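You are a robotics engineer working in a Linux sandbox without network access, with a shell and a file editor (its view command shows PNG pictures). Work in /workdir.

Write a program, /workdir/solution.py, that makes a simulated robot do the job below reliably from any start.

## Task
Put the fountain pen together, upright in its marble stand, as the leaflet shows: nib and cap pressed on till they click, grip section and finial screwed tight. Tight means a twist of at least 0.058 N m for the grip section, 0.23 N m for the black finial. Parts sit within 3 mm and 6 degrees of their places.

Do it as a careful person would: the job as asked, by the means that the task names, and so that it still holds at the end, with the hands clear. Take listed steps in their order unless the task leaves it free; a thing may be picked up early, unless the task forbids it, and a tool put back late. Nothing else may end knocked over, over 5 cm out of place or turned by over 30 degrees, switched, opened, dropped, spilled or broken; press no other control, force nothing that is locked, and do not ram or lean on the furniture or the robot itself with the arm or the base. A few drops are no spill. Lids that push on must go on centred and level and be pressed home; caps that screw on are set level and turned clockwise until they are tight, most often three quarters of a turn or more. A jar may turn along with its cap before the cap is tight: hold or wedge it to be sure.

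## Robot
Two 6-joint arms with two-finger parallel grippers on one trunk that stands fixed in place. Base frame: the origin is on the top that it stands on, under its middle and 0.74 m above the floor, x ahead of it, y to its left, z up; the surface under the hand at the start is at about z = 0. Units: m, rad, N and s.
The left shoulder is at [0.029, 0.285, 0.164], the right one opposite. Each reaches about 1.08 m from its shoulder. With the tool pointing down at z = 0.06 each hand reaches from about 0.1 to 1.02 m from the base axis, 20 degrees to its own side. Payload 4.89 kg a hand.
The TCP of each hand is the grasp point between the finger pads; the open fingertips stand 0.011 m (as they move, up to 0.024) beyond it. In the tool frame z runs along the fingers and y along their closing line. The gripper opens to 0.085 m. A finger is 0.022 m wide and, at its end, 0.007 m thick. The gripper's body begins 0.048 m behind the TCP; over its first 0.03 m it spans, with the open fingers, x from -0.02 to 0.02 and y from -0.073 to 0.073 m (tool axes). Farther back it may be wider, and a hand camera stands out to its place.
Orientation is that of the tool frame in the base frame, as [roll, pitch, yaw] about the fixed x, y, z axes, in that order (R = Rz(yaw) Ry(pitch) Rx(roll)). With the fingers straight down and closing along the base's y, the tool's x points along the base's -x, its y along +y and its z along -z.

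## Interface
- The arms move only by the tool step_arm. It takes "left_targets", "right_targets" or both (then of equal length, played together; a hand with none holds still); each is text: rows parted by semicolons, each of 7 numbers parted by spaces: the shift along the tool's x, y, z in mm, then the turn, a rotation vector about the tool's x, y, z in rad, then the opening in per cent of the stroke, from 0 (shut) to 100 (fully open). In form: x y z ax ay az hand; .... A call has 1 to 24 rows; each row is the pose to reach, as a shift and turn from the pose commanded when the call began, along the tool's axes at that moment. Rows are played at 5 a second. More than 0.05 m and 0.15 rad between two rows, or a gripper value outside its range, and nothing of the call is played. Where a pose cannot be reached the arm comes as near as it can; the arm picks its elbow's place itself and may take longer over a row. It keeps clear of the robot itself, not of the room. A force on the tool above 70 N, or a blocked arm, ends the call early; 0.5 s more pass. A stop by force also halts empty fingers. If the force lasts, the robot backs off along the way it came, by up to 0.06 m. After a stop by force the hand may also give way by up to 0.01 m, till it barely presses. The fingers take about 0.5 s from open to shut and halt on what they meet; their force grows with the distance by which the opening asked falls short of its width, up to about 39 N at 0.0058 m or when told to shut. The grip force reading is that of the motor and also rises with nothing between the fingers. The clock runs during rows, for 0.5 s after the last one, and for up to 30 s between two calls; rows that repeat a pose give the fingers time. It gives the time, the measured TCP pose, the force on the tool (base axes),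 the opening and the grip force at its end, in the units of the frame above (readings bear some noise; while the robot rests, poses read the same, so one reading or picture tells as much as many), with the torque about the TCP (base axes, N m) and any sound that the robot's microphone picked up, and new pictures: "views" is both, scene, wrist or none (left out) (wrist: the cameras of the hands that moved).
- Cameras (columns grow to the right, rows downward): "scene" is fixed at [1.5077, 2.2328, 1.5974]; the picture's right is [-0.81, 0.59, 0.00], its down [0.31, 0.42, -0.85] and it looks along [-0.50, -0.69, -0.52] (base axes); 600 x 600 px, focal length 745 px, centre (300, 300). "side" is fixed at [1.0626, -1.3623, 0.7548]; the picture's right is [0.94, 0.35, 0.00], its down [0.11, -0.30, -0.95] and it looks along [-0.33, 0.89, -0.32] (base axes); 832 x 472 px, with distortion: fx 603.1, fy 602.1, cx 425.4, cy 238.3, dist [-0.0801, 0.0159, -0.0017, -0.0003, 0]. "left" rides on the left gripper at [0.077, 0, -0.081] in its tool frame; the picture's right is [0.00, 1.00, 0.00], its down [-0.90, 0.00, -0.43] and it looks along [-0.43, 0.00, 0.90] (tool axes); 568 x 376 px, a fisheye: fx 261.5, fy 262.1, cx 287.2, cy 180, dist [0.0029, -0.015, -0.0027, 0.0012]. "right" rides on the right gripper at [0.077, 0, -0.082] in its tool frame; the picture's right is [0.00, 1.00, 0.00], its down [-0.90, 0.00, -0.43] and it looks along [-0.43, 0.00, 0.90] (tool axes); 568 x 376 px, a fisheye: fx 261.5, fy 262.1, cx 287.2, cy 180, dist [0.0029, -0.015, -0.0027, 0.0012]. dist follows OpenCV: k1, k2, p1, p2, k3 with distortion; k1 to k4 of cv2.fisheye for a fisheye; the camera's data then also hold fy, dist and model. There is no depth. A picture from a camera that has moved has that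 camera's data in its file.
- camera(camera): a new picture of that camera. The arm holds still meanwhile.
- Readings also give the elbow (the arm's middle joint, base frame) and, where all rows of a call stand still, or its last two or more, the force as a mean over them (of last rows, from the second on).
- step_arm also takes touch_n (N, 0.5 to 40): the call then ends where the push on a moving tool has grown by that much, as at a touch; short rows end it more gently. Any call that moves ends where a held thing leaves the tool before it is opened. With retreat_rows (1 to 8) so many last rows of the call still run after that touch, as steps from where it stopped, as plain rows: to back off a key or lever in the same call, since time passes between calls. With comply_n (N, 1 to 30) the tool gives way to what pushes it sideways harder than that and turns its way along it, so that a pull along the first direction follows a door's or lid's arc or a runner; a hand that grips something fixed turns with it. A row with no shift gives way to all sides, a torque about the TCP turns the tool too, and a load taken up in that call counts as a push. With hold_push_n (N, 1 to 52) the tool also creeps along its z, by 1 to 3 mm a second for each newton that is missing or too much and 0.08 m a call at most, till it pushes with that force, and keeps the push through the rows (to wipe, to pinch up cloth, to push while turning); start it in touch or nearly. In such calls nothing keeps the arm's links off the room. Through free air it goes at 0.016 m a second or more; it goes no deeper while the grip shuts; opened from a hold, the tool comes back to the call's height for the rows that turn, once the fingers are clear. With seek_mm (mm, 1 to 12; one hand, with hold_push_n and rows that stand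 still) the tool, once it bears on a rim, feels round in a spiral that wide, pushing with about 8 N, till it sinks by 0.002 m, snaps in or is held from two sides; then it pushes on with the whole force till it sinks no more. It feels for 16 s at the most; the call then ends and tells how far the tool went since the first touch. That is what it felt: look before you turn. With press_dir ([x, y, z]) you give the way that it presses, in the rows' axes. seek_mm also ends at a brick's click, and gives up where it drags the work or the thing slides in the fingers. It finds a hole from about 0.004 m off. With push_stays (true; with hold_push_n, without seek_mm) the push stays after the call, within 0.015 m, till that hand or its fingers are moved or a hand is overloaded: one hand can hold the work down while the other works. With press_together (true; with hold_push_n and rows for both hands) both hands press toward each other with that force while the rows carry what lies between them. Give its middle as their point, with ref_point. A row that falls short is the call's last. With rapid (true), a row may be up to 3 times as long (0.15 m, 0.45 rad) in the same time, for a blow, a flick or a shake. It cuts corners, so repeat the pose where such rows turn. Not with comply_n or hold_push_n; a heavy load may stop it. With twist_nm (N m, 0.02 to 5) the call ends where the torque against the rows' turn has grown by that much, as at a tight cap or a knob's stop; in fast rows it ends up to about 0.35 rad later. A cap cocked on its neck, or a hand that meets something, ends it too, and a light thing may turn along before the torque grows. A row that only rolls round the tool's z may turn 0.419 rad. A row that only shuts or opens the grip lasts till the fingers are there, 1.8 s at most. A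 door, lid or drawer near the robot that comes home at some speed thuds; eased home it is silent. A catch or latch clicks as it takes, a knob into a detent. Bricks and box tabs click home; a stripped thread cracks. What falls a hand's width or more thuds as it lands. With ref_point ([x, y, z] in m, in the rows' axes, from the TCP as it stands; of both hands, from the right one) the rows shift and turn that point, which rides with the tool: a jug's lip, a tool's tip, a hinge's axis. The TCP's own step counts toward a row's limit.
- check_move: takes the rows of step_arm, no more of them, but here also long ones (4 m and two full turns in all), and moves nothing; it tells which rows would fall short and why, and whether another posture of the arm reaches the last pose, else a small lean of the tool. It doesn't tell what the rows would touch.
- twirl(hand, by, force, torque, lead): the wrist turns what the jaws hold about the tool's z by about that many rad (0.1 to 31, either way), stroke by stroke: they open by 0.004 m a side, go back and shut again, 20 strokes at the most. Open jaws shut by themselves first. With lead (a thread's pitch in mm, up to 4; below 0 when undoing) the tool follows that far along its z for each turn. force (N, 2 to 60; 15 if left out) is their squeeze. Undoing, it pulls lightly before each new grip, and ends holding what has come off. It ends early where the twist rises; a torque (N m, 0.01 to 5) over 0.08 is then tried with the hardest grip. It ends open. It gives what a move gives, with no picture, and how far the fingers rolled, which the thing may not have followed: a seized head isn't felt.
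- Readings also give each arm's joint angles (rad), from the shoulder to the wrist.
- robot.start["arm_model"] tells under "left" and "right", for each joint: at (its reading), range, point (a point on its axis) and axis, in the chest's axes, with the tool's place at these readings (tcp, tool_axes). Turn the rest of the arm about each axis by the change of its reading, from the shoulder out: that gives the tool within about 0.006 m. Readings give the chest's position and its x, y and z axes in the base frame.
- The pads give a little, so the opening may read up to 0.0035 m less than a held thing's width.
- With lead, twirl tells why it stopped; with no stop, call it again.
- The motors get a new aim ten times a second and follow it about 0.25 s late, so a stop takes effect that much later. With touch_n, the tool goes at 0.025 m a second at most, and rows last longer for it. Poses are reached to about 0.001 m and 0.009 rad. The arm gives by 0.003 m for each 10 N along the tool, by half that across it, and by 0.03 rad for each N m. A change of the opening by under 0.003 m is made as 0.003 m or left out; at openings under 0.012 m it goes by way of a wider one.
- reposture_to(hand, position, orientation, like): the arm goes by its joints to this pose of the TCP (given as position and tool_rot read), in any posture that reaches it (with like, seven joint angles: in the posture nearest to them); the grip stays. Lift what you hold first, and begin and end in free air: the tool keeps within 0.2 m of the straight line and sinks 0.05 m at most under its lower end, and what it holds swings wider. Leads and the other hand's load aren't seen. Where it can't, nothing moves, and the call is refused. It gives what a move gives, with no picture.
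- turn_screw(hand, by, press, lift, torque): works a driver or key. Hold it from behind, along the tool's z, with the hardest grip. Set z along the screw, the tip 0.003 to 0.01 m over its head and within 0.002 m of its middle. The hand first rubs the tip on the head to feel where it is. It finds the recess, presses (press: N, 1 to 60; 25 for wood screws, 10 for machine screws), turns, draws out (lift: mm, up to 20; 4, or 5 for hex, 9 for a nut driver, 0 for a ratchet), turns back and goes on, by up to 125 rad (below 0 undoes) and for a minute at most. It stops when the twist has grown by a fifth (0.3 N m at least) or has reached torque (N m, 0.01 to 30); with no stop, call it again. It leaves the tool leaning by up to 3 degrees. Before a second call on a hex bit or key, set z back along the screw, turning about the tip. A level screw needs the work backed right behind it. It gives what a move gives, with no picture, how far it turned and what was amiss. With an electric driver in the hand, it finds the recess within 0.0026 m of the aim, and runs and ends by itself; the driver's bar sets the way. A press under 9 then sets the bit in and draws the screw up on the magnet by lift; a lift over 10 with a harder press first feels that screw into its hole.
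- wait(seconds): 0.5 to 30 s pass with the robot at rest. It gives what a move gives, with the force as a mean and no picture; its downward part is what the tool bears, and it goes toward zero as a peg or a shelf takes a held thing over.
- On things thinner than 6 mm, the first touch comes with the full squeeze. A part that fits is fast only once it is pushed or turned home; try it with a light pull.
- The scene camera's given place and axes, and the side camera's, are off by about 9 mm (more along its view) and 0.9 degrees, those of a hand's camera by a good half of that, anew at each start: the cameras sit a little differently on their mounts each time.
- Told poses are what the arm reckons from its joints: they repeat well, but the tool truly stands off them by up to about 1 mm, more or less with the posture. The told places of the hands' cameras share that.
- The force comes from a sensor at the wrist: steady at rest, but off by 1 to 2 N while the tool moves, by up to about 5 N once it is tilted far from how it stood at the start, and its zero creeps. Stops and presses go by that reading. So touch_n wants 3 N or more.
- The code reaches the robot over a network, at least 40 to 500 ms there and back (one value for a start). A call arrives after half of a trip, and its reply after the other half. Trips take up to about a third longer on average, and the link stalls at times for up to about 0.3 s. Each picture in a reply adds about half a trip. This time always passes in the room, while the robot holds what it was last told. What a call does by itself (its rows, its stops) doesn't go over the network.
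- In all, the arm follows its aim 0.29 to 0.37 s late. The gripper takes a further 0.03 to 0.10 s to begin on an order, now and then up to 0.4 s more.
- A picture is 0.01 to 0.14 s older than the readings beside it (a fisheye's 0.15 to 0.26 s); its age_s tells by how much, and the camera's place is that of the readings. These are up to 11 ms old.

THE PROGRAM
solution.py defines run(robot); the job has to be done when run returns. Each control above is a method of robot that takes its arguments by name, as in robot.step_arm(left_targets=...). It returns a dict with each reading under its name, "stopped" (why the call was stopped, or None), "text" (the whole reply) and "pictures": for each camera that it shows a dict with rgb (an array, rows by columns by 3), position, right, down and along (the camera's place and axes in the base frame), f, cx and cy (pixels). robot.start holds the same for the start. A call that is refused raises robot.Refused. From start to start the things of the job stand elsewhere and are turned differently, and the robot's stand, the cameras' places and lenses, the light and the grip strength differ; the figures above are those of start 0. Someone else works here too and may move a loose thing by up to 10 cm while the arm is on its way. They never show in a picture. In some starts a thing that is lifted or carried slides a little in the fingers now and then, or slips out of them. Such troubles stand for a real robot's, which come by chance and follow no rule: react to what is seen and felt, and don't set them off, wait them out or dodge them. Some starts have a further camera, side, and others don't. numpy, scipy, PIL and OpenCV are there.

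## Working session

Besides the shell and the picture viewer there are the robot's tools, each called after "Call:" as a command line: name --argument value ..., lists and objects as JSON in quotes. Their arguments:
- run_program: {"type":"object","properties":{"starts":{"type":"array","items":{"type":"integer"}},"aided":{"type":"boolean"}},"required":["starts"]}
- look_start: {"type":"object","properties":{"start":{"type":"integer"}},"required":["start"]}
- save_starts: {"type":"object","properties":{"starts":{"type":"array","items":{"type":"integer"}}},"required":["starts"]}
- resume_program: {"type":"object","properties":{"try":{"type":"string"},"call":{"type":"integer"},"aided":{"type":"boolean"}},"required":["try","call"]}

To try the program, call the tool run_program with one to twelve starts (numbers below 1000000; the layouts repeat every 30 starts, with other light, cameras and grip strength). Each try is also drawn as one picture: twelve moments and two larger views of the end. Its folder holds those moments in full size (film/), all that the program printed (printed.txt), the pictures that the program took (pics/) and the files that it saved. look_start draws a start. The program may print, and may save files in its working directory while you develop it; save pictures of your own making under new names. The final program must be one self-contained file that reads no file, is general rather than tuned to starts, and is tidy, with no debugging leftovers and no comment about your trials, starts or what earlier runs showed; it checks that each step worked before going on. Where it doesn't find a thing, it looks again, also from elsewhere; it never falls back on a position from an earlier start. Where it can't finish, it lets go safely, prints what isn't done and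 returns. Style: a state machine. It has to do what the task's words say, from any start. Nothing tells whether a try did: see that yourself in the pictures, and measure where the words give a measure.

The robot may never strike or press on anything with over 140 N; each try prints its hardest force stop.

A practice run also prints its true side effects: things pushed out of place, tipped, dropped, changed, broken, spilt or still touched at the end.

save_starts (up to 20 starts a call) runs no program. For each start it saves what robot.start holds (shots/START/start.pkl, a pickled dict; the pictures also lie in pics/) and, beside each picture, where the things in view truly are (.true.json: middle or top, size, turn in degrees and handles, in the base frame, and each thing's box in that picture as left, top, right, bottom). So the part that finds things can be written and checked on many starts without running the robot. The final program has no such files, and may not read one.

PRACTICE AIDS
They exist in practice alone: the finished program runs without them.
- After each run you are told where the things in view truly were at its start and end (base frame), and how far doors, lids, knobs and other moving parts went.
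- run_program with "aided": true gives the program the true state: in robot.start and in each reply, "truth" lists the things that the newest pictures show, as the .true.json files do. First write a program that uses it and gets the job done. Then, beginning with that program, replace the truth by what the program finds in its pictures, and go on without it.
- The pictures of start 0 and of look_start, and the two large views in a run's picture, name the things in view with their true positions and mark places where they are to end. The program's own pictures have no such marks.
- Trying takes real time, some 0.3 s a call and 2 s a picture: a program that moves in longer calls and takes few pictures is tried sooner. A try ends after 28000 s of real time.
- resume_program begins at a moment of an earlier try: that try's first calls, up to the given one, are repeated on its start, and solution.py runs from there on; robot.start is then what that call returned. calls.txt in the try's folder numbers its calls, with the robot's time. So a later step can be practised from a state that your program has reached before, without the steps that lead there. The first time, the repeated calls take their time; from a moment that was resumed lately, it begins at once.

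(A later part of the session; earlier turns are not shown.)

```bash
cd /workdir; cat src/s50_rig.py src/s60_plan.py
```

```text
# ---------------------------------------------------------------------------
# The robot: readings, rows and pictures
# ---------------------------------------------------------------------------

STROKE = 0.085
SHORT = "the arm fell short"
MOUNT = pose([0.077, 0, -0.081], axes([-0.4307, 0, 0.9025], EY))


class Trouble(Exception):
    """A step did not work."""


class Rig:
    def __init__(self, robot):
        self.robot = robot
        self.read = dict(robot.start)
        self.arms = {hand: Arm(robot.start, hand) for hand in HANDS}
        self.offset = {hand: np.zeros(3) for hand in HANDS}
        self.mount = {hand: MOUNT for hand in HANDS}
        self.grey = {hand: None for hand in HANDS}
        self.opening = {hand: min(self.width(hand), STROKE) for hand in HANDS}
        self.heard = ""

    def call(self, name, **arguments):
        try:
            reply = getattr(self.robot, name)(**arguments)
        except self.robot.Refused as refusal:
            raise Trouble(f"{name} was refused: {refusal}") from None
        self.read.update(reply)
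        self.heard += str(reply.get("heard") or "")
        return reply

    def tool(self, hand):
        R = Rotation.from_euler("xyz", self.read[hand + "_tool_rot"]).as_matrix()
        return pose(self.offset[hand] + self.read[hand + "_position"], R)

    def width(self, hand):
        return self.read[hand + "_grip_width"]

    def force(self, hand):
        return np.array(self.read[hand + "_contact_force"])

    def torque(self, hand):
        return np.array(self.read[hand + "_wrist_torque"])

    def rows(self, hand, steps, openings=None, **options):
        """Play rows, each a pose in the tool's present frame; the jaws stay as they are, or take an opening in each.

        Like the other moves, it gives why it was stopped, or None."""
        openings = openings or [self.opening[hand]] * len(steps)
        self.opening[hand] = openings[-1]
        text = ";".join("%.2f %.2f %.2f %.4f %.4f %.4f %.1f" % (*T[:3, 3] / MM, *rotvec(T), 100 * min(opening / STROKE, 1))
                        for T, opening in zip(steps, openings))
        goal = self.tool(hand) @ steps[-1]
        stopped = self.call("step_arm", **{hand + "_targets": text}, **options)["stopped"]
        miss = inv(goal) @ self.tool(hand)
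        far = np.linalg.norm(miss[:3, 3]) > 0.015 or np.linalg.norm(rotvec(miss)) > 0.15
        return stopped or (SHORT if far else None)

    def play(self, hand, poses, **options):
        """Follow poses, one to a row."""
        for first in range(0, len(poses), 22):
            here = inv(self.tool(hand))
            if stopped := self.rows(hand, [here @ T for T in poses[first:first + 22]], **options):
                return stopped
        return None

    def slide(self, hand, goal, step=0.012, **options):
        """Go straight to a pose, by rows of a given length."""
        here = self.tool(hand)
        way = inv(here) @ goal
        count = int(max(np.linalg.norm(way[:3, 3]) / step, np.linalg.norm(rotvec(way)) / 0.1)) + 1
        return self.play(hand, [blend(here, goal, (i + 1) / count) for i in range(count)], **options)

    def shift(self, hand, by, step=0.012, **options):
        """Move by a vector from the commanded pose, so that a settled aim is kept."""
        count = int(np.linalg.norm(by) / step) + 1
        for first in range(0, count, 24):
            way = self.tool(hand)[:3, :3].T @ by / count
            if stopped := self.rows(hand, [pose(way * (i + 1)) for i in range(min(24, count - first))], **options):
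                return stopped
        return None

    def settle(self, hand, goal, point, within=0.00025, tries=7):
        """Bring a point of the tool over where a goal has it.  Small steps only take along with a
        larger one, so the tool bobs up and down meanwhile."""
        for attempt in range(tries):
            self.slide(hand, shifted(goal, 0.002 * (attempt % 2) * EZ))
            miss = apply(self.tool(hand), point) - apply(goal, point)
            if np.linalg.norm(miss[:2]) < within + 0.00004 * attempt:
                break

    def jaws(self, hand, opening):
        return self.rows(hand, [pose()] * 2, [opening] * 2)

    def look(self, hand, mat_points):
        picture = self.call("camera", camera=hand)["pictures"][hand]
        view = View(picture, hand, {h: self.tool(h) for h in HANDS}, {h: self.width(h) for h in HANDS})
        view.T = view.tools[hand] @ self.mount[hand]
        self.grey[hand] = view.balance(mat_points, self.grey[hand])
        return view


# ---------------------------------------------------------------------------
# What is where, and ways for the arms among it
# ---------------------------------------------------------------------------

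class Scene:
    """Where things are believed to be.

    loose: the poses of parts that lie about; pen: those of parts on the stand, in its frame;
    held: for a hand, its part and that part's pose in the tool; untouched: the parts that may still
    stand in their holders, even where the pictures leave that in doubt."""

    def __init__(self):
        self.board = self.stand = None
        self.loose, self.pen, self.held = {}, {}, {}
        self.untouched = {part for part in PARTS if part.holder is not None}

    def move_board(self, board):
        carried = board @ inv(self.board)
        self.board, self.stand = board, carried @ self.stand
        self.loose = {part: carried @ T for part, T in self.loose.items()}

    def pegs(self):
        return [(shape, self.board @ T) for shape, T in PEGS]

    def bodies(self, without=()):
        """The pegs, the stand and the parts that are not in a hand, as (shape, pose)."""
        parts = {**self.loose, **{part: self.stand @ T for part, T in self.pen.items()}}
        return (self.pegs() + [(shape, self.stand @ T) for shape, T in STAND]
                + [(part.shape, T) for part, T in parts.items() if part not in without])

    def solids(self, without=(), blanket=0.0):
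        """With a blanket, the mat counts as so much higher, for what may lie on it unseen."""
        doubtful = [(part.shape, self.board @ part.holder) for part in PARTS if part in self.untouched and part not in without]
        boxes = [(self.board @ T, half, margin) for T, half, margin in SURROUNDINGS + [(*MAT_BOX, blanket)]]
        return Solids.of(self.bodies(without) + doubtful, boxes)

    def on_axis(self, height, spin=0.0):
        return self.stand @ pose(height * EZ) @ turn(EZ, spin)


def arm_balls(arm, q, gripper):
    T, chain = arm.forward(q)
    return link_balls(chain), placed(T, gripper)


class Space:
    """The room that one arm has at an opening, with a load (part, pose in the tool) or without."""

    TRANSIT = 0.015

    def __init__(self, rig, hand, solids, width, load=None, other=None):
        self.arm, self.solids, self.other = rig.arms[hand], solids, other
        self.gripper = hand_balls(width)
        if load is not None:
            self.gripper = np.vstack([placed(load[1], load[0].balls), self.gripper])

    def balls(self, T):
        return np.vstack(arm_balls(self.arm, self.arm.joints(T, strict=False), self.gripper))

    def room_at(self, q):
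        links, gripper = arm_balls(self.arm, q, self.gripper)
        balls = np.vstack([links, gripper])
        room = min(self.solids.room(balls), room_between(gripper, links[LONG_LINKS]) - 0.025)
        return room if self.other is None else min(room, room_between(balls, self.other) - 0.004)

    def room(self, *poses):
        """The least room at some poses; it is -1 where one is out of reach."""
        joints = [self.arm.joints(T) for T in poses]
        return -1.0 if any(q is None for q in joints) else min(self.room_at(q) for q in joints)

    def leg(self, a, b, pace=1.0):
        """Joint angles on a straight way, a row apart, slow at both ends."""
        poses = [self.arm.forward(a + t * (b - a))[0] for t in np.linspace(0, 1, 9)]
        steps = [inv(A) @ B for A, B in zip(poses, poses[1:])]
        rows = 8 * max(max(np.linalg.norm(S[:3, 3]) / 0.044, np.linalg.norm(rotvec(S)) / 0.135) for S in steps)
        speeds = np.array([0.25, 0.6] + [1.0] * int(max(rows * pace - 0.5, 0)) + [0.6, 0.25])
        return [a + t * (b - a) for t in np.cumsum(speeds) / speeds.sum()]

    def route(self, start, goal):
        """Poses, a row apart, along a free way; None if none is found."""
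        ends = [self.arm.joints(start, strict=False), self.arm.joints(goal)]
        if ends[0] is None or ends[1] is None or self.room_at(ends[1]) < 0:
            return None
        slack = [self.room_at(q) - 0.001 for q in ends]

        def clear(q):
            allowed = [room + 0.05 * np.abs(q - end).max() for room, end in zip(slack, ends)]
            return self.room_at(q) >= min(self.TRANSIT, *allowed)

        def free(corners):
            return all(clear(q) for a, b in zip(corners, corners[1:]) for q in self.leg(a, b, pace=2.5))

        def exits(T, q):
            """(rank, joint angles) at a pose, and at poses drawn up and back from it."""
            drawn = [self.arm.joints(shifted(backed(T, back), up * EZ)) for back, up in ((0, 0.05), (0, 0.11), (0.08, 0.05), (0.1, 0.17))]
            return [(rank, q) for rank, q in enumerate([q] + drawn) if q is not None]

        pairs = itertools.product(exits(start, ends[0]), exits(goal, ends[1]))
        detours = [(a[1], b[1]) for a, b in sorted(pairs, key=lambda pair: pair[0][0] + pair[1][0])]
        chance = np.random.default_rng(0)
        for attempt in range(len(detours) + 150):
            first, last = detours[attempt % len(detours)]
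            between = []
            if attempt >= len(detours):
                via = first + chance.uniform(0.2, 0.8) * (last - first) + chance.normal(0, 0.1 + attempt / 250, 6)
                between = [np.clip(via, self.arm.low, self.arm.high)]
            corners = [ends[0], first, *between, last, ends[1]]
            corners = [ends[0]] + [b for a, b in zip(corners, corners[1:]) if np.abs(b - a).max() > 1e-6]
            if all(clear(q) for q in between) and free(corners):
                way = [self.arm.forward(q)[0] for a, b in zip(corners, corners[1:]) for q in self.leg(a, b)]
                return way or [goal]
        return None


BLANKET = 0.018


class Mover:
    """Takes the hands from place to place."""

    PARKED = {hand: pose([0.32, 0.29 * SIDE[hand], 0.52]) @ aimed(0, 0) for hand in HANDS}

    def __init__(self, rig, scene):
        self.rig, self.scene = rig, scene

    def swept(self, hand, poses, width=None):
        """Balls that cover an arm and its load in some poses."""
        space = Space(self.rig, hand, None, self.rig.width(hand) if width is None else width, self.scene.held.get(hand))
        return np.vstack([space.balls(T) for T in poses])

    def space(self, hand, width, without=(), other=None, load=None, blanket=0.0):
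        """other: balls that cover the other arm; if none are given, it is taken to be parked."""
        if other is None:
            other = self.swept(OTHER[hand], [self.PARKED[OTHER[hand]]], STROKE)
        return Space(self.rig, hand, self.scene.solids(without, blanket), width, load, other)

    def try_go(self, hand, goal, opening=None):
        """Go to a pose, if there is a free way; the jaws go to an opening meanwhile."""
        rig = self.rig
        opening = rig.opening[hand] if opening is None else opening
        other = self.swept(OTHER[hand], [rig.tool(OTHER[hand])])
        space = self.space(hand, max(opening, rig.width(hand)), other=other, load=self.scene.held.get(hand), blanket=BLANKET)
        way = space.route(rig.tool(hand), goal)
        if way is None:
            return False
        rig.opening[hand] = opening
        stopped = rig.play(hand, way)
        if stopped not in (None, SHORT):
            raise Trouble(f"the {hand} arm was stopped on its way: {stopped}")
        return not stopped

    def go(self, hand, goal, opening=None):
        """The same; the other arm makes way if it has to, and if it is idle."""
        other = OTHER[hand]
        return self.try_go(hand, goal, opening) or (self.rig.opening[other] > 0 and self.park(other) and self.try_go(hand, goal, opening))

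    def park(self, hand):
        """Gives whether the hand has moved."""
        there = np.linalg.norm((self.rig.tool(hand) - self.PARKED[hand])[:3, 3]) < 0.02
        return not there and self.try_go(hand, self.PARKED[hand])
```

```bash
cd /workdir; cat src/s70_find.py src/s75_pen.py
```

```text
# ---------------------------------------------------------------------------
# Finding the board and the parts in pictures
# ---------------------------------------------------------------------------

VIEW_SIGMA = [0.0004] * 3 + [0.001] * 3
AROUND = np.array([EX, -EX, EY, -EY])


def mat_points(board):
    return apply(board, grid(np.arange(-0.15, 0.18, 0.01), np.arange(-0.35, 0.36, 0.01), [0.0]))


class Search:
    """Scores poses of a body by the colours in some pictures, leaving out what other bodies hide."""

    def __init__(self, views, hiding=()):
        self.views = views
        self.depths = [view.clear_depth(view.hands() + list(hiding)) for view in views]

    def pixels(self, index, points, alone=False):
        """Rows and columns of some points in a picture, and which show there (alone: with no other body behind)."""
        view = self.views[index]
        column, row = np.moveaxis(np.clip(view.project(points) + 0.5, 0, view.size - 1).astype(int), -1, 0)
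        needed = FAR if alone else np.linalg.norm(points - view.T[:3, 3], axis=-1)
        return row, column, self.depths[index][row, column] >= needed

    def best_views(self, part, T):
        """The indices of the three nearest pictures that show enough of a part."""
        points = apply(T, part.skin[::7])
        distances = [np.linalg.norm(view.T[:3, 3] - part.middle(T)) for view in self.views]
        return [index for index in np.argsort(distances) if self.pixels(index, points)[2].mean() > 0.4][:3]

    def colour(self, index, part, T):
        """How well a picture has a part's colours where it should show it."""
        view = self.views[index]
        points, materials = surface(part.shape, T, view.T[:3, 3])
        row, column, shows = self.pixels(index, apply(T, points))
        return view.maps[materials, row, column][shows].sum() / (shows.sum() + 1)

    def shares(self, poses, points, materials, surround=0.0):
        """For each pose, how well some points look like their materials (more than their surroundings do)."""
        world = points @ poses[:, :3, :3].transpose(0, 2, 1) + poses[:, None, :3, 3]
        like, shown = [], []
        for index, view in enumerate(self.views):
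            row, column, shows = self.pixels(index, world, alone=True)
            like.append(view.maps[materials, row, column] - surround * view.broad[materials, row // 4, column // 4])
            shown.append(shows)
        like, shown = np.array(like), np.array(shown)
        return (like * shown).sum((0, 2)) / (shown.sum((0, 2)) + 0.1) * np.minimum(shown.any(0).mean(1) + 0.4, 1)


def find_board(views):
    """The board's pose by its white block, gold socket and wooden pegs on the mat; None if it is not seen."""
    ring = np.array([[x, y, 0] for x in (-1, 0, 1) for y in (-1, 0, 1) if x or y])
    groups = [(ring * [0.03, 0.04, 0] + 0.022 * EZ, WHITE), (np.outer([0.034, 0.042, 0.05], EZ), GOLD),
              (ring * [0.065, 0.075, 0], MAT), (np.array([apply(T, shape.middle) for shape, T in PEGS]), WOOD)]
    search = Search(views)

    def best(xs, ys, yaws):
        poses = np.array([turn(EZ, yaw) for yaw in yaws])[None].repeat(len(xs) * len(ys), 0)
        poses[:, :, :3, 3] = grid(xs, ys, [MAT_TOP])[:, None]
        poses = poses.reshape(-1, 4, 4)
        merit = np.prod([search.shares(poses, *group) + 0.05 for group in groups], axis=0)
        return poses[merit.argmax()], merit.max()

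    x, y = best(np.arange(0.3, 0.8, 0.006), np.arange(-0.35, 0.35, 0.006), [0])[0][:2, 3]
    near = np.arange(-0.012, 0.0121, 0.002)
    board, merit = best(x + near, y + near, sorted(np.arange(-12, 12.1, 1.0), key=abs))
    return board if merit > 0.05 else None


def calibrate(rig, scene, views):
    """Fit the board's pose, how the cameras sit on the hands, and how far the hands stand off their told poses."""
    sigma = [0.01, 0.01, 0.02] + ([0.001, 0.001, 0.0004] + [0.005] * 3 + [0.01] * 3) * 2 + VIEW_SIGMA * len(views)

    def unpack(x):
        by_hand = dict(zip(HANDS, x[3:21].reshape(2, 9)))
        return (scene.board @ nudge([x[0], x[1], 0, 0, 0, x[2]]), {hand: by_hand[hand][:3] for hand in HANDS},
                {hand: rig.mount[hand] @ nudge(by_hand[hand][3:]) for hand in HANDS})

    def model(x):
        board, offset, mount = unpack(x)
        fixtures = [(shape, board @ T) for shape, T in PEGS + STAND]
        rest = [(SHEET, board)] + [(part.shape, board @ part.holder) for part in PARTS if part.holder is not None]
        out = []
        for view, error in zip(views, x[21:].reshape(-1, 6)):
            tool = shifted(view.tools[view.hand], offset[view.hand]) @ nudge(error)
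            out.append((tool @ mount[view.hand], [(hand_shape(view.widths[view.hand]), tool)] + fixtures, rest))
        return out

    fit = Fit(views, model, sigma, spans=(14, 12, 10, 8, 6, 4, 3, 2, 2))
    for view, (camera, fitted, _) in zip(views, model(fit.x)):
        view.T, view.tools[view.hand] = camera, fitted[0][1]
    scene.board, offset, rig.mount = unpack(fit.x)
    scene.stand = scene.board
    rig.offset = {hand: rig.offset[hand] + offset[hand] for hand in HANDS}
    return fit


def track_board(scene, views):
    """Follow the board where pictures show it a little elsewhere; gives False if they show that it is far off."""
    def model(x):
        carried = scene.board @ nudge([x[0], x[1], 0, 0, 0, x[2]]) @ inv(scene.board)
        bodies = [(shape, carried @ T) for shape, T in scene.bodies() + [(SHEET, scene.board)]]
        return [(view.T @ nudge(error), bodies[:len(PEGS)], bodies[len(PEGS):] + view.hands())
                for view, error in zip(views, x[3:].reshape(-1, 6))]

    fit = Fit(views, model, [0.004, 0.004, 0.01] + VIEW_SIGMA * len(views), spans=(10, 7, 5, 3, 2))
    share, count = fit.support()
    if share > 0.45 and count > 60 and np.linalg.norm(fit.x[:3] * [1, 1, 0.2]) > 0.002:
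        scene.move_board(scene.board @ nudge([fit.x[0], fit.x[1], 0, 0, 0, fit.x[2]]))
    return share > 0.3 or len(fit.owner) < 120


def surface(shape, T, eye):
    """Points on a shape as an eye sees it, and their materials."""
    eye = apply(inv(T), eye)
    line = np.linspace(-shape.reach, shape.reach, 60)
    rays = unit(shape.middle + grid(line, line, [0.0]) @ axes(shape.middle - eye, [0.3, 0.5, 0.8]).T - eye)
    depth, material = shape.cast(eye, rays)
    hit = np.flatnonzero(np.isfinite(depth))
    weight = np.bincount(material[hit])[material[hit]] ** -0.5
    chosen = np.random.default_rng(0).choice(hit, 64, p=weight / weight.sum())
    return eye + rays[chosen] * depth[chosen, None], material[chosen]


def ground(board, points):
    """The height of what lies under some points: the marble, the mat or the top."""
    local = apply(inv(board), points)[..., :2]
    on = [((local > shape.bounds[0, :2]) & (local < shape.bounds[1, :2])).all(-1) for shape in (MARBLE, SHEET)]
    return np.select(on, [MAT_TOP + MARBLE.bounds[1, 2], MAT_TOP], 0.0)


def sunk(part, T, board):
    """How deep a part in some pose would reach into what lies under it."""
    points = apply(T, part.balls[:, :3])
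    inset = [ground(board, points + by) for by in 3 * MM * AROUND]
    return (np.min(inset, axis=0) - points[:, 2]).max()


def guesses(part, search, board):
    """(merit, pose) for the ways in which a part may lie where the pictures show its colour."""
    found = []
    for rest in [*part.rests, *part.slants]:
        points, materials = surface(part.shape, rest, EZ)
        colour = np.bincount(materials).argmax()
        own = apply(rest, points[materials == colour])
        anchor = own[np.linalg.norm(own - own.mean(0), axis=1).argmin()]
        spots = []
        for view, depth in zip(search.views, search.depths):
            rays = view.rays(np.argwhere((view.maps[colour] > 0.6) & (depth >= FAR))[:, ::-1].astype(float))
            rays = rays[rays[:, 2] < -0.45]
            for level in (0.0, MAT_TOP, MAT_TOP + MARBLE.bounds[1, 2]):
                hits = view.T[:3, 3] + rays * ((level + anchor[2] - view.T[2, 3]) / rays[:, 2:])
                hits[:, 2] = level
                local = np.abs(apply(inv(board), hits)[:, :2] - [0.01, 0])
                borne = np.abs([ground(board, hits + by) - level for by in 0.012 * AROUND]).min(0) < MM
                spots.append(hits[borne & (local < [0.2, 0.5]).all(1)])
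        spots = np.vstack(spots)
        spots = spots[np.unique((spots[:, :2] // 0.0025) @ [1, 1000], return_index=True)[1]]
        if not len(spots):
            continue
        at_spots = np.tile(pose(anchor[2] * EZ), (len(spots), 1, 1))
        at_spots[:, :3, 3] += spots
        spots = spots[np.argsort(-search.shares(at_spots, MM * AROUND, colour, 1.0))[:300]]
        yaws = [0] if abs(rest[2, 2]) > 0.99 and not part.front else np.arange(0, 360, 10)
        poses = np.array([turn(EZ, yaw) @ shifted(rest, -anchor * [1, 1, 0]) for yaw in yaws])[None].repeat(len(spots), 0)
        poses[:, :, :3, 3] += spots[:, None]
        rough = search.shares(poses.reshape(-1, 4, 4), points[:16], materials[:16], 1.0).reshape(len(spots), -1)
        poses = poses[np.arange(len(spots))[:, None], np.argsort(-rough)[:, :3]].reshape(-1, 4, 4)
        found += zip(search.shares(poses, points, materials, 1.0), poses)
    return sorted(found, key=lambda guess: -guess[0])


def apart(part, A, B):
    return np.linalg.norm(part.middle(A) - part.middle(B))


def alike(part, A, B):
    """Whether two poses of a part are near enough to lead to the same fit."""
    turned_alike = angle(A[:3, 2], B[:3, 2]) < 30 and not (part.front and angle(A[:3, 0], B[:3, 0]) > 50)
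    return turned_alike and apart(part, A, B) < 0.007


def levelled(part, T):
    """A pose tipped about the part's middle into the nearest of its rests."""
    up, ups = T[2, :3], [rest[2, :3] for rest in part.rests]
    if not part.front:
        ups = [np.hypot(*u[:2]) * heading(azimuth_of(up)) + u[2] * EZ for u in ups]
    nearest = max(ups, key=lambda u: u @ up)
    axis = np.cross(nearest, up)
    return T @ about(part.shape.middle, [0, 0, 0, *axis / (np.linalg.norm(axis) + 1e-12) * np.radians(angle(nearest, up))])


def grounded(part, T, board):
    return shifted(T, sunk(part, T, board) * EZ)


def settled(part, T, board):
    """A fitted pose, put exactly into a rest if it is near enough to one."""
    rest = grounded(part, levelled(part, T), board)
    near = angle(rest[:3, 2], T[:3, 2]) < 5 and angle(rest[:3, 0], T[:3, 0]) < 18 and apart(part, rest, T) < 0.002
    return rest if near else T


def refine(part, T, views, others, level=False):
    """Fit a loose part's pose, or only slide it on the level; the last picture counts as exact."""
    middle = part.middle(T)
    sigma = [0.003, 0.003, 1e-6, 1e-6, 1e-6, 0.1, 1e-6] if level else [0.003, 0.003, 0.001, 0.08, 0.08, 0.15, 0.3]
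    sigma[6] = sigma[6] if part.front else 1e-6
    rests = [others + view.hands() for view in views]

    def placed_by(x):
        return about(middle, x[:6]) @ T @ pose(R=rot(x[6] * EZ))

    def model(x):
        body, errors = [(part.shape, placed_by(x))], np.append(x[7:], [0, 0, 0]).reshape(-1, 3)
        return [(shifted(view.T, error), body, rest) for view, error, rest in zip(views, errors, rests)]

    fit = Fit(views, model, sigma + [0.0004] * 3 * (len(views) - 1), spans=(5, 3.5, 2.5, 2, 2))
    return placed_by(fit.x), fit


def sightings(part, search, board, fixed):
    """(merit, pose) of the places where the pictures may show a loose part, among bodies known for sure."""
    starts, found, solids = [], [], Solids.of(fixed)
    for merit, T in guesses(part, search, board):
        if merit < 0.15 or len(starts) == 16:
            break
        near = [other for other in starts if apart(part, T, other) < 0.035]
        if len(near) < 6 and not any(alike(part, T, other) for other in near):
            starts.append(T)
    home = [] if part.holder is None else [board @ part.holder]
    for index, start in enumerate(home + starts):
        views = search.best_views(part, start)
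        if not views:
            continue
        T, fit = refine(part, start, [search.views[i] for i in views[::-1]], fixed + [(SHEET, board)], level=index < len(home))
        share, count = fit.support()
        colour = np.mean(sorted(search.colour(i, part, T) for i in views)[-2:])
        depth, room = sunk(part, T, board), solids.room(placed(T, part.balls))
        likely = 1.3 if index < len(home) else ramp(depth, -0.02, -0.004) * ramp(depth, 0.007, 0.003) * ramp(room, -0.005, -0.002)
        found.append((share * min(count / 25, 1) * (0.3 + 0.7 * colour) * likely, T))
    return sorted(found, key=lambda sighting: -sighting[0])


def locate(scene, views, parts):
    """For each of some loose parts that the pictures may show: (merit, pose).  No two get the same thing."""
    fixed = scene.bodies(without=parts)
    search = Search(views, [body for body in fixed if body[0] is not MARBLE])
    found = [(merit, part, T) for part in parts for merit, T in sightings(part, search, scene.board, fixed)]
    seen = {}
    for merit, part, T in sorted(found, key=lambda sighting: -sighting[0]):
        taken = [Solids.of([(other.shape, place)]).distances(apply(T, part.skin)).min(0) < MM
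                 for other, (_, place) in seen.items()]
        if part not in seen and all(inside.mean() < 0.15 for inside in taken):
            seen[part] = merit, settled(part, T, scene.board)
    return seen


class PenFit(Fit):
    """Fits the pen in its stand, and what a hand holds over it, to pictures taken at one moment.

    The given hand's told pose counts as exact, so stand, axis and hold are as that hand has to take
    them.  pen holds the parts' poses from the axis.  unsure is a part on the pen whose height,
    lean and turn are to be found out; guess is its pose, or the held part's, to start from."""

    def __init__(self, rig, scene, views, hand, unsure, guess, spans):
        self.scene, self.tool, self.views = scene, rig.tool(hand), views
        self.load, self.first_hold = scene.held.get(hand, (None, None))
        self.first_pen = dict(scene.pen)
        if unsure is None:
            self.first_hold = guess
        else:
            self.first_pen[unsure] = guess
        sigmas = [[0.0012] * 3 + [0.002, 0.002, 0.005], [0.0003] * 2 + [0.0001, 0.012, 0.012, 1e-6]]
        sigmas.append([0.003, 0.0003, 0.003, 0.015, 0.06, 0.015] if self.load else [1e-6] * 6)
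        for part in scene.pen:
            play = 0.0004 if part in (CARTRIDGE, BAND, CLIP) else 0.0001
            sigmas.append([0.001, 0.001, 0.004, 0.04, 0.04, 0.3 if part.front else 1e-6] if part is unsure
                          else [play, play, 0.0002, 1e-6, 1e-6, 0.05 if part.front else 1e-6])
        sigmas += [[0.0003] * 3 + [0.002] * 3 if view.hand == hand else [0.0012] * 3 + [0.003] * 3 for view in views]
        self.rest = [(SHEET, scene.board)] + scene.pegs() + [(part.shape, T) for part, T in scene.loose.items()]
        super().__init__(views, self.arrange, np.ravel(sigmas), spans)
        self.arrange(self.x)

    def arrange(self, x):
        x = x.reshape(-1, 6)
        self.stand = self.scene.stand @ nudge(x[0])
        self.axis = self.stand @ about(SOCKET.middle, x[1])
        self.pen = {part: T @ nudge(six) for (part, T), six in zip(self.first_pen.items(), x[3:])}
        fitted = [(part.shape, self.axis @ T) for part, T in self.pen.items()]
        if self.load:
            self.hold = about(apply(self.first_hold, self.load.zone.mean() * EZ), x[2]) @ self.first_hold
            fitted.append((self.load.shape, self.tool @ self.hold))
        fitted += [(shape, self.stand @ T) for shape, T in STAND]
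        return [(view.T @ nudge(six), fitted, self.rest + view.hands()) for view, six in zip(self.views, x[3 + len(self.pen):])]

    def level_stand(self):
        """The stand's pose, kept flat on the mat."""
        return self.scene.stand @ nudge(self.x[:6] * [1, 1, 0, 0, 0, 1])

    def support_of(self, part):
        return self.support([*self.pen, self.load].index(part))
```

```bash
cd /workdir; cat src/s80_grasp.py
```

```text
# ---------------------------------------------------------------------------
# Choosing how to take a part, where to lay it down, and from where to watch it
# ---------------------------------------------------------------------------

PAD_HALF, PAD_LENGTH = 0.011, 0.0375
GAPE, TIGHT_GAPE = 0.009, 0.005
HOVER = 0.05
DEPTHS = np.array([11, 8, 6.5, 5.5, 4.5, 3.8, 3.2, 2.6, 2.1]) * MM
# Open places on the board, best first.
SPOTS = [(0.125, 0.0)] + [(x, side * y) for x, y in ((0.13, 0.05), (0.04, 0.16), (0.155, 0.16), (0.05, 0.28), (0.14, 0.28))
                          for side in (1, -1)]


def grasp_pose(part, lean, azimuth, spin, low, depth):
    """The tool in a part's frame; its pads cover the axis from a height up, and reach by a depth past it."""
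    T, forward = aimed(azimuth, lean, spin), heading(azimuth)
    cosine, sine = np.cos(np.radians(lean)), np.sin(np.radians(lean))
    edge = min(depth / max(cosine, 1e-6), 2 * PAD_HALF)
    corner = depth * forward + (low + edge * sine - (depth - edge * cosine) * cosine / max(sine, 1e-6)) * EZ
    return shifted(T, corner - finger_tip(part.width) * T[:3, 2] - PAD_HALF * (cosine * forward + sine * EZ))


def from_above(part, height, azimuth):
    """The tool on a part whose foot is at some height on the pen, from the pen's axis."""
    return shifted(grasp_pose(part, 0, azimuth, 0, part.lows[0], PAD_HALF), height * EZ)


def bearing(part, grasp):
    """The length along which the pads bear on a part, well inside their edges."""
    x, _, z = apply(inv(grasp), np.outer(np.linspace(*part.zone, 41), EZ)).T
    beyond = z - finger_tip(part.width)
    return np.ptp(part.zone) * np.mean((np.abs(x) < PAD_HALF - MM) & (beyond < -MM) & (beyond > -PAD_LENGTH))


def contacts(skin):
    """Where jaws that close along y meet some points, given from the middle of their tips, and how well
    they then hold: 0 unless they press on places that face each other well inside the pads, and up to 1."""
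    x, y, z = skin[(np.abs(skin[:, 0]) < PAD_HALF + MM) & (skin[:, 2] < 0.5 * MM)].T
    if len(y) < 8 or not 0.002 < np.ptp(y) < 0.032:
        return 0.0, 0.0, 0.0
    inset = np.minimum(PAD_HALF - MM - np.abs(x), -z)
    a, b = (np.flatnonzero((gap < 0.15 * MM) & (inset > 1.5 * MM)) for gap in (y - y.min(), y.max() - y))
    facing = np.hypot(x[a, None] - x[b], z[a, None] - z[b]) < MM + 0.1 * np.ptp(y)
    return y.min(), y.max(), min(np.minimum(inset[a, None], inset[b])[facing].max(initial=0) / 0.006, 1)


def beside_fingers(tool, points):
    """How far some points are to the side of shut fingers; those beyond their tips are not in their way."""
    x, y, z = np.abs(apply(inv(tool), points)).T
    return np.where(z < finger_tip(0) - MM, np.maximum(x - PAD_HALF, y - 0.0075), 1.0)


def yielded(skin, tool, things):
    """The least move on the level that frees some points from shut fingers and from fixed things; None if they jam."""
    move, radius = pose(), np.linalg.norm(skin.std(0))

    def room(points):
        return np.minimum(beside_fingers(tool, points), things.distances(points).min(0) + MM)

    for _ in range(12):
        points = apply(move, skin)
        rooms = room(points)
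        point, depth = points[rooms.argmin()], -rooms.min()
        if depth < 0.2 * MM:
            return move
        normal = (room(point + 1e-5 * np.array([EX, EY])) + depth) / 1e-5
        if depth > 0.003 or not 0.3 < normal @ normal < 3:
            break
        lever = np.cross(point - points.mean(0), [*normal, 0])[2] / radius
        move = about(points.mean(0), np.r_[normal, 0, 0, 0, lever / radius] * depth / (normal @ normal + lever ** 2)) @ move
    return None


def top_station(part):
    """The height of a part's foot at which all of it is clear above the pen."""
    pen_top = max([SOCKET.bounds[1, 2]] + [p.seat + p.length for p in PARTS[:PARTS.index(part)]])
    return pen_top + 0.016 - part.shape.bounds[0, 2]


def ring_marks(T, radius, *heights):
    return apply(T, [radius * heading(phi) + z * EZ for phi in range(0, 360, 60) for z in heights])


@dataclasses.dataclass(eq=False)
class Grasp:
    merit: float
    tool: np.ndarray
    width: float
    opening: float
    style: tuple = None     # grasps of one style need the same room at the pen
    hand: str = None
    travel: tuple = (0, 0, 0)       # for a shove: how the tool moves on,
    outcome: np.ndarray = None      # and the pose in which it should leave the part


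def best_first(grasps):
    return sorted(grasps, key=lambda grasp: -grasp.merit)


class Planner:
    def __init__(self, mover):
        self.mover, self.rig, self.scene = mover, mover.rig, mover.scene

    def approach(self, solids, tool, width):
        """(merit, opening) for jaws that come down round something; None if they don't fit."""
        for gape in (GAPE, TIGHT_GAPE):
            jaws = hand_balls(width + gape)
            around = solids.room(np.vstack([placed(backed(tool, by), jaws) for by in (0.012, 0.03)]))
            if around > 1.5 * MM and solids.room(placed(tool, np.vstack([jaws, hand_balls(width)]))) > 0.9 * MM:
                return min(around / 0.01, 0.6) + gape / 0.015, width + gape
        return None

    def grips(self, part, P):
        """The ways in which the jaws fit round a part in some pose, so as to put it on the pen."""
        upright = abs(P[2, 2]) > 0.9
        azimuths = azimuth_of(P[0] if upright else -P[2]) + (np.arange(0, 360, 15) if upright else np.arange(-36, 37, 12))
        solids = self.scene.solids(without=[part]).near(P[:3, 3], 0.2)
        own = Solids([(pose(middle), half, 0.0) for middle, half in part.shape.boxes()]) if part.shape.boxes() else None
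        pads = np.vstack([hand_balls(part.width + TIGHT_GAPE), hand_balls(part.width)])
        pads = pads[pads[:, 3] == 0]
        found = []
        for lean, azimuth, low, spin in itertools.product(part.leans, azimuths, part.lows, (0, 180)):
            R = P[:3, :3] @ aimed(azimuth, lean)[:3, :3]
            if R[2, 2] > -0.6 or (spin and not lean):
                continue
            for depth in DEPTHS if lean else DEPTHS[:1]:
                G = grasp_pose(part, lean, azimuth, spin, low, depth)
                if solids.room(placed(P @ G, pads)) > 0.95 * MM and (own is None or own.room(placed(G, pads)) > 0.3 * MM):
                    break
            else:
                continue
            borne = bearing(part, G) / min(np.ptp(part.zone), 0.012)
            way_in = self.approach(solids, P @ G, part.width) if borne > 0.35 else None
            if way_in:
                merit = min(borne, 1) + min(2 * depth / part.width, 0.7) + way_in[0] - 1.5 * abs(R[2, 1]) - lean / 300
                found.append(Grasp(merit, P @ G, part.width, way_in[1], (lean, spin, low, depth)))
        return best_first(found)

    def pinches(self, part, P):
        """The ways in which the jaws can lift a part at all, anywhere along it or by its ends; plain ones first."""
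        solids = self.scene.solids(without=[part]).near(P[:3, 3], 0.2)
        skin = apply(P, part.skin)
        azimuths = azimuth_of(P[:3, 2]) + np.arange(0, 360, 15 if abs(P[2, 2]) > 0.9 else 90)
        for pitches, rolls in (([0], [0]), ([-15, 15, -30, 30, -45, 45], [0]), ([0, -20, 20, -40, 40], [-10, 10, -20, 20])):
            found = []
            for azimuth, pitch, roll in grid(azimuths, pitches, rolls):
                frame = pose(apply(P, part.zone.mean() * EZ)) @ aimed(azimuth, pitch) @ turn(EX, roll)
                local = apply(inv(frame), skin)
                for middle in np.arange(-0.032, 0.033, 0.004):
                    for tip in local[:, 2].max() - np.array([1, 2, 3, 4, 5.5, 7, 10, 13]) * MM:
                        left, right, hold = contacts(local - [middle, 0, tip])
                        tool = frame @ pose([middle, (left + right) / 2, tip - finger_tip(right - left)])
                        way_in = hold and self.approach(solids, tool, right - left)
                        if way_in:
                            merit = way_in[0] + hold - abs(middle) / 0.02 - (right - left) / 0.06 - abs(pitch) / 100 - abs(roll) / 40
                            found.append(Grasp(merit, tool, right - left, way_in[1]))
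                            break
            yield from best_first(found)

    def shoves(self, part, P):
        """The ways in which shut fingers can push a part out into the open."""
        scene, jaws, skin = self.scene, hand_balls(0), apply(P, part.skin[::3])
        things, solids = Solids.of(scene.bodies([part])), scene.solids([part]).near(P[:3, 3], 0.2)
        own, middle = Solids.of([(part.shape, P)]), skin.mean(0)
        floor = ground(scene.board, middle)

        def openness(points):
            inside = (MAT_BOX[1] - np.abs(apply(inv(scene.board @ MAT_BOX[0]), points)))[:, :2].min()
            return min(things.distances(points).min(), inside - 0.01, 0.03)

        found, before = [], openness(skin)
        for azimuth, spin, (toward, lean), aside in itertools.product(
                range(0, 360, 15), (0, 90), ((0, 0), (0, 20), (90, 20), (-90, 20)), np.arange(-0.024, 0.025, 0.003)):
            way, tool = heading(azimuth), aimed(azimuth + toward, lean, spin)
            tips = apply(tool, jaws[jaws[:, 3] == 0, :3])
            tool = shifted(tool, (middle - finger_tip(0) * tool[:3, 2] + aside * np.cross(EZ, way)) * [1, 1, 0]
                           + (floor + 0.0015 - tips[:, 2].min()) * EZ)
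            track = [shifted(tool, along * way) for along in np.arange(-0.06, 0.11, 0.0025)]
            first = next((i for i, T in enumerate(track[:30]) if beside_fingers(T, skin).min() < 0.003), 0) - 1
            descent = np.vstack([placed(backed(track[first], by), jaws) for by in (0, 0.012, 0.03)])
            if first < 0 or min(solids.room(descent), own.room(descent)) < 1.4 * MM:
                continue
            move, best = pose(), None
            for T in track[first:first + 32]:
                step = yielded(apply(move, skin), T, things)
                if step is None or solids.room(placed(T, jaws)) < 1.4 * MM:
                    break
                move, travel = step @ move, (T - track[first])[:3, 3]
                gain = openness(apply(move, skin)) - before
                merit = gain / 0.01 - np.linalg.norm(rotvec(move)) / 2 - np.linalg.norm(travel) / 0.1 - lean / 100
                if gain > 0.002 and (best is None or merit > best.merit):
                    best = Grasp(merit, track[first], 0.0, 0.0, travel=travel, outcome=move @ P)
            found += [best, dataclasses.replace(best, tool=best.tool @ turn(EZ, 180))] if best else []
        return best_first(found)

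    def reachable(self, part, grasps):
        """Some grasps, each with every hand that can reach it."""
        space = functools.cache(lambda hand, opening: self.mover.space(hand, opening, [part]))
        for grasp in grasps:
            for hand in HANDS if grasp.tool[1, 3] > 0 else HANDS[::-1]:
                room = space(hand, grasp.opening).room
                end = shifted(grasp.tool, grasp.travel)
                if room(grasp.tool, end) > 0 and room(backed(grasp.tool, HOVER), backed(end, HOVER), shifted(end, 0.04 * EZ)) > 0.002:
                    yield dataclasses.replace(grasp, hand=hand)

    def spins(self, hand, part, hold):
        """(room, spin) for the turns about the pen's axis in which a hand can put on what it holds."""
        scene = self.scene
        if scene.solids([part]).room(placed(scene.on_axis(part.release) @ inv(hold), hand_balls(part.width))) < 0.2 * MM:
            return []
        space, found = self.mover.space(hand, part.width + GAPE, [part, *scene.pen]), []
        for spin in np.arange(-180, 180, 10):
            tools = [scene.on_axis(height, spin) @ inv(hold) for height in (part.release, top_station(part) + 0.01)]
            room = space.room(*tools, backed(tools[0], 0.035))
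            if room > 0.006:
                joints = space.arm.joints(tools[0])
                found.append((min(room, 0.03, 0.1 * min(*(joints - space.arm.low), *(space.arm.high - joints))), spin))
        return sorted(found, key=lambda item: -item[0] + abs(item[1]) * (1e-4 if part.front else 1e-7))

    def direct(self, part, P, rooms):
        """Grasps from which a part can go straight onto the pen; rooms keeps the room there by hand and style."""
        for grasp in self.reachable(part, self.grips(part, P)):
            key = grasp.hand, grasp.style
            if key not in rooms:
                rooms[key] = max([room for room, _ in self.spins(grasp.hand, part, inv(grasp.tool) @ P)], default=0)
            if rooms[key]:
                grasp.merit += rooms[key] / 0.06
                yield grasp

    def resting_places(self, hand, part, hold, lay, rooms):
        """Poses in which a hand can lay down a part: the way it lay, for a direct grasp to follow; or else anyhow."""
        scene = self.scene
        space = self.mover.space(hand, part.width + GAPE, [part])
        things = Solids.of(scene.bodies([part]))
        tiers = [(levelled(part, lay), 2.4), (levelled(part, lay), 0.0), *[(rest, 0.0) for rest in part.rests]]
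        for way, least in tiers + [(aimed(0, 0) @ hold, None)]:
            for (x, y), yaw in itertools.product(SPOTS, sorted(range(-180, 180, 30), key=abs)):
                P = turn(EZ, yaw) @ way
                P = grounded(part, shifted(P, apply(scene.board, [x, y, 0]) - part.middle(P)), scene.board)
                tool = P @ inv(hold)
                if (things.room(placed(P, part.balls)) > 0.02 and space.room(shifted(tool, 0.006 * EZ)) > 0.002
                        and space.room(shifted(tool, 0.04 * EZ), backed(tool, HOVER)) > 0.006
                        and (least is None or any(grasp.merit > least for grasp in itertools.islice(self.direct(part, P, rooms), 3)))):
                    yield P

    def lookouts(self, hand, marks, bodies, other, dips, distances, liking):
        """Poses from which a hand's camera sees some marks past some bodies, best first.

        other: balls of the other arm; liking: how good a direction of view is."""
        space, target = self.mover.space(hand, STROKE, other=other, blanket=BLANKET), marks.mean(0)
        eyes = []
        for azimuth, dip, distance in grid(np.arange(0, 360, 15), dips, distances):
            along = heading(azimuth) * np.cos(np.radians(dip)) - EZ * np.sin(np.radians(dip))
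            eye = target - distance * along
            beyond = trace(bodies, eye, unit(marks - eye))[0] - np.linalg.norm(marks - eye, axis=1)
            seen = np.mean(np.where(beyond > 0.1, 1.0, 0.7) * (beyond > 0))
            eyes.append((seen ** 2 * liking(along) / (distance + 0.1), eye, along))
        for _, eye, along in sorted(eyes, key=lambda item: -item[0]):
            for pitch, roll in itertools.product((-5, -20, 8), (180, 0, 120, -120, 60, -60)):
                T = pose(eye, axes(along, np.cross(along, EZ))) @ turn(EZ, roll) @ turn(EX, pitch) @ inv(MOUNT)
                if space.room(T) > 0.012:
                    yield T
                    break

    def twist(self, hand, part, azimuths, by, other=None):
        """(azimuth, degrees): where a hand from above can turn a part farthest toward a given turn; or None."""
        space = self.mover.space(hand, part.width + GAPE, self.scene.pen, other)

        @functools.cache
        def wrist(azimuth):
            tools = [self.scene.stand @ from_above(part, part.seat + up, azimuth) for up in (0, part.thread + 0.035)]
            return space.arm.joints(tools[0])[5] if space.room(*tools) > 0.006 else np.nan

        def reach(azimuth):
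            turned, step = 0, 10 * np.sign(by)
            while abs(turned) < abs(by) and abs(wrist((azimuth + turned + step) % 360) - wrist((azimuth + turned) % 360)) < 1:
                turned += step
            return np.clip(turned, -abs(by), abs(by))

        ways = [(azimuth, reach(azimuth)) for azimuth in azimuths if not np.isnan(wrist(azimuth % 360))]
        return max(ways, key=lambda way: abs(way[1]) - 2 * abs(wrist(way[0] % 360)), default=None)

    def holds(self, part, heights):
        """(hand, pose from the pen's axis) of the ways to hold a part of the pen from the side, roomiest first."""
        scene, found = self.scene, []
        others = scene.solids(without=[p for p in scene.pen if p is not CLIP])
        for hand in HANDS:
            space = self.mover.space(hand, part.width + 2 * GAPE, scene.pen)
            for lean, azimuth in grid((85, 78, 70), np.arange(0, 360, 8)):
                poses = [pose(height * EZ) @ backed(aimed(azimuth, lean, 180), finger_tip(part.width) - 0.01) for height in heights]
                if space.arm.joints(scene.stand @ poses[0]) is None:
                    continue
                H = next((H for H in poses if others.room(placed(scene.stand @ H, hand_balls(part.width))) > 0.7 * MM), None)
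                room = -1 if H is None else space.room(*[scene.stand @ backed(H, by) for by in (0, 0.02, 0.04)])
                if room > 0.005:
                    joints = space.arm.joints(scene.stand @ H)
                    slack = min(*(joints - space.arm.low), *(space.arm.high - joints))
                    found.append((min(room, 0.015, 0.1 * slack) + lean * 1e-4, hand, H))
        return [(hand, H) for _, hand, H in sorted(found, key=lambda item: -item[0])]

    def teams(self, part):
        """(holding hand, its pose from the pen's axis, (first azimuth, stroke) for the other) to screw a part on."""
        base, heights = COUNTERHOLD[part]
        found = []
        for hand, H in self.holds(base, heights)[:40]:
            other = self.mover.swept(hand, [self.scene.stand @ H], base.width + GAPE)
            way = self.twist(OTHER[hand], part, np.arange(0, 360, 10), -160, other)
            if way and way[1] <= -50:
                found.append((min(-way[1], 120) - 1.5 * len(found), hand, H, way))
        return [team[1:] for team in sorted(found, key=lambda team: -team[0])]
```

```bash
cd /workdir; cat src/s85_work.py
```

```text
# ---------------------------------------------------------------------------
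# What the hands do
# ---------------------------------------------------------------------------

EMPTY = 0.002           # jaws that are shut to less than this hold nothing
LIKELY, SURE = 0.3, 0.45    # merits of a sighting
GLIMPSED, SEEN, WELL_SEEN = 0.3, 0.41, 0.6  # shares of a part's edges that a fit has found


def spin_of(T):
    return azimuth_of(T[:3, 0])


def rolling(degrees, pace, sink=0.0):
    count = min(int(abs(degrees) / pace) + 1, 24)
    return [pose(share * sink * EZ) @ turn(EZ, share * degrees) for share in np.arange(1, count + 1) / count]


class Worker:
    def __init__(self, robot):
        self.rig, self.scene = Rig(robot), Scene()
        self.mover = Mover(self.rig, self.scene)
        self.planner = Planner(self.mover)

    # Looking

    def look(self, hand):
        return self.rig.look(hand, mat_points(self.scene.board))

    def view_of(self, point, distances, liking):
        """A picture of a place on the board from above, or None."""
        marks = ring_marks(pose(point), 0.012, 0.004)
        bodies = self.scene.bodies(without=self.scene.loose)
        for hand in HANDS if point[1] > 0 else HANDS[::-1]:
            places = self.planner.lookouts(hand, marks, bodies, None, (58, 70), distances, liking)
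            if any(self.mover.go(hand, T, STROKE) for T in itertools.islice(places, 5)):
                return self.look(hand)
        return None

    def post(self, worker, tools, width, marks, liking):
        """Post the other hand where it sees some marks on the pen, clear of a hand that works in some poses."""
        hand, swept = OTHER[worker], self.mover.swept(worker, tools + [self.rig.tool(worker)], width + GAPE)
        places = self.planner.lookouts(hand, marks, [(hand_shape(width), tools[0])], swept, (12, 22, 35), (0.11, 0.13, 0.16, 0.2), liking)
        if not any(self.mover.try_go(hand, T, STROKE) for T in itertools.islice(places, 12)):
            self.mover.park(hand)

    def surround(self, part, azimuth):
        """Post both hands where they see a part on the pen, looking about along an azimuth."""
        marks = ring_marks(self.scene.stand @ self.scene.pen[part], part.width / 2, part.length - 0.006, part.length + 0.002)
        for hand in HANDS:
            toward = heading(azimuth + 45 * SIDE[hand])
            self.post(hand, [self.rig.tool(hand)], self.rig.width(hand), marks, lambda along: 1.2 + along @ toward)

    def best_fit(self, views, hand, part, guesses, enough):
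        """Fit the pen with a part that is on it or held over it, from the best of some guesses."""
        fits = []
        for guess in guesses:
            fits += [PenFit(self.rig, self.scene, views, hand, part if part in self.scene.pen else None, guess, spans)
                     for spans in ((4, 3, 2.5, 2, 2), (10, 7, 5, 3.5, 2.5, 2, 2))]
            best = max(fits, key=lambda fit: np.prod(fit.support_of(part)) * fit.support()[0])
            if best.support_of(part)[0] > enough:
                break
        return best

    def fit_pen(self, hand, part, guesses, enough=WELL_SEEN):
        """Look with both hands, and make that fit."""
        fit = self.best_fit([self.look(h) for h in HANDS], hand, part, guesses, enough)
        self.scene.stand = fit.level_stand()
        return fit

    # Taking and letting go

    def holding(self, hand):
        return self.rig.width(hand) > EMPTY

    def grip(self, hand, width):
        """Shut the jaws on something of a known width; if they meet none, they open and draw back."""
        opening = self.rig.opening[hand]
        self.rig.jaws(hand, 0)
        found = self.rig.width(hand)
        if not max(width - 0.0035, EMPTY) < found < width + 0.002:
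            self.let_go(hand, opening)
            raise Trouble(f"the {hand} jaws shut to {found / MM:.1f} mm, not {width / MM:.1f}")

    def let_go(self, hand, opening, by=HOVER):
        self.rig.jaws(hand, opening)
        self.rig.shift(hand, -by * self.rig.tool(hand)[:3, 2])

    def reach(self, hand, tool, point=None):
        """Go along the fingers to a pose, gently at the end.  With a point of the tool, that is placed exactly."""
        rig, start = self.rig, self.rig.tool(hand)
        *aside, distance = (inv(start) @ tool)[:3, 3]
        if np.hypot(*aside) > 0.015 or distance > 0.1:
            raise Trouble(f"the {hand} hand is not in line with its grasp")
        stopped = rig.slide(hand, backed(tool, distance - 0.005))
        if point is not None:
            rig.settle(hand, backed(tool, distance - 0.005), point)
        stopped = stopped or rig.shift(hand, (inv(rig.tool(hand)) @ tool)[2, 3] * tool[:3, 2], 0.004, touch_n=5)
        short = (inv(rig.tool(hand)) @ tool)[2, 3]
        if stopped:
            rig.shift(hand, -(0.0008 if short < 0.0015 else distance - short) * tool[:3, 2])
        if stopped and short >= 0.0015:
            raise Trouble(f"the {hand} hand met something {short / MM:.0f} mm short of its grasp")

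    def take(self, part, grasp):
        """From above a loose part: see that it is still there, grasp it and lift it."""
        rig, scene, hand = self.rig, self.scene, grasp.hand
        hold = inv(grasp.tool) @ scene.loose[part]
        others = scene.bodies([part]) + [(SHEET, scene.board)]
        P, fit = refine(part, scene.loose[part], [self.look(hand)], others, level=True)
        if fit.support()[0] < GLIMPSED and len(fit.owner) > 20:
            raise Trouble(f"the {part.name} is not where it was")
        scene.loose[part] = P
        self.reach(hand, P @ inv(hold))
        self.grip(hand, grasp.width)
        scene.held[hand] = part, hold
        del scene.loose[part]
        scene.untouched.discard(part)
        self.carefully(hand, rig.shift(hand, 0.04 * EZ))

    def on_pen(self, hand):
        """The pose, from the stand, of what a hand holds, if that is about in line with the pen; else None."""
        T = inv(self.scene.stand) @ self.rig.tool(hand) @ self.scene.held[hand][1]
        return T if np.hypot(*T[:2, 3]) < 0.03 else None

    def draw_up(self, hand):
        """Lift what a hand holds straight off the pen."""
        T = self.on_pen(hand)
        lacking = 0 if T is None else top_station(self.scene.held[hand][0]) - T[2, 3]
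        if lacking > 0.004:
            self.carefully(hand, self.rig.shift(hand, lacking * EZ))

    def push(self, part, shove):
        """From above, put shut fingers beside a loose part and push it along."""
        rig, hand = self.rig, shove.hand
        self.reach(hand, shove.tool, np.zeros(3))
        rig.shift(hand, shove.travel, 0.004, touch_n=5)
        rig.shift(hand, -0.003 * unit(shove.travel))
        rig.shift(hand, -HOVER * shove.tool[:3, 2])
        rig.jaws(hand, GAPE)
        self.scene.loose[part] = shove.outcome

    def carefully(self, hand, stopped):
        if stopped or not self.holding(hand):
            raise Trouble(f"the {hand} hand's load: {stopped or 'gone'}")

    def set_down(self, hand, P):
        """From above, lower what a hand holds to a pose on the mat, and leave it there."""
        rig, (part, hold) = self.rig, self.scene.held[hand]
        rig.shift(hand, (P[2, 3] - (rig.tool(hand) @ hold)[2, 3]) * EZ, 0.003, touch_n=4)
        del self.scene.held[hand]
        self.scene.loose[part] = P
        self.let_go(hand, rig.width(hand) + GAPE)

    # Work on the pen from above

    def over(self, part, azimuth):
        """The pose in which a hand waits over a part of the pen, and the one in which it grips it."""
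        tool = self.scene.stand @ from_above(part, self.scene.pen[part][2, 3], azimuth)
        return backed(tool, part.length - part.lows[0] + 0.015), tool

    def hover(self, hand, part, azimuth):
        if not self.mover.go(hand, self.over(part, azimuth)[0], part.width + GAPE):
            raise Trouble(f"the {hand} hand finds no way to the {part.name}")

    def seize(self, hand, part, azimuth, axis):
        """From over it, grip a part of the pen on the axis that a fit has given."""
        self.reach(hand, axis @ from_above(part, self.scene.pen[part][2, 3], azimuth), np.zeros(3))
        self.grip(hand, part.width)

    def release(self, hand, part):
        self.let_go(hand, part.width + GAPE, part.length - part.lows[0] + 0.015)

    def roll(self, hand, degrees, pace, sink=0.0, **options):
        """Turn a hand clockwise by so many degrees a row; gives how far it went, and whether it was stopped."""
        before = self.rig.tool(hand)
        stopped = self.rig.rows(hand, rolling(degrees, pace, sink), **options)
        return spin_of(inv(before) @ self.rig.tool(hand)), stopped not in (None, SHORT)

    def stroke(self, hand, part, degrees, pace, twist):
        """One stroke of screwing, from a grip to a new one; gives the same as roll."""
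        done, stopped = self.roll(hand, degrees, pace, PITCH * degrees / 360, twist_nm=twist)
        back = rolling(-done, 23)
        rows = [pose()] + back + back[-1:] * 3
        self.rig.rows(hand, rows, [part.width + GAPE] * (len(rows) - 1) + [0])
        return done, stopped
```

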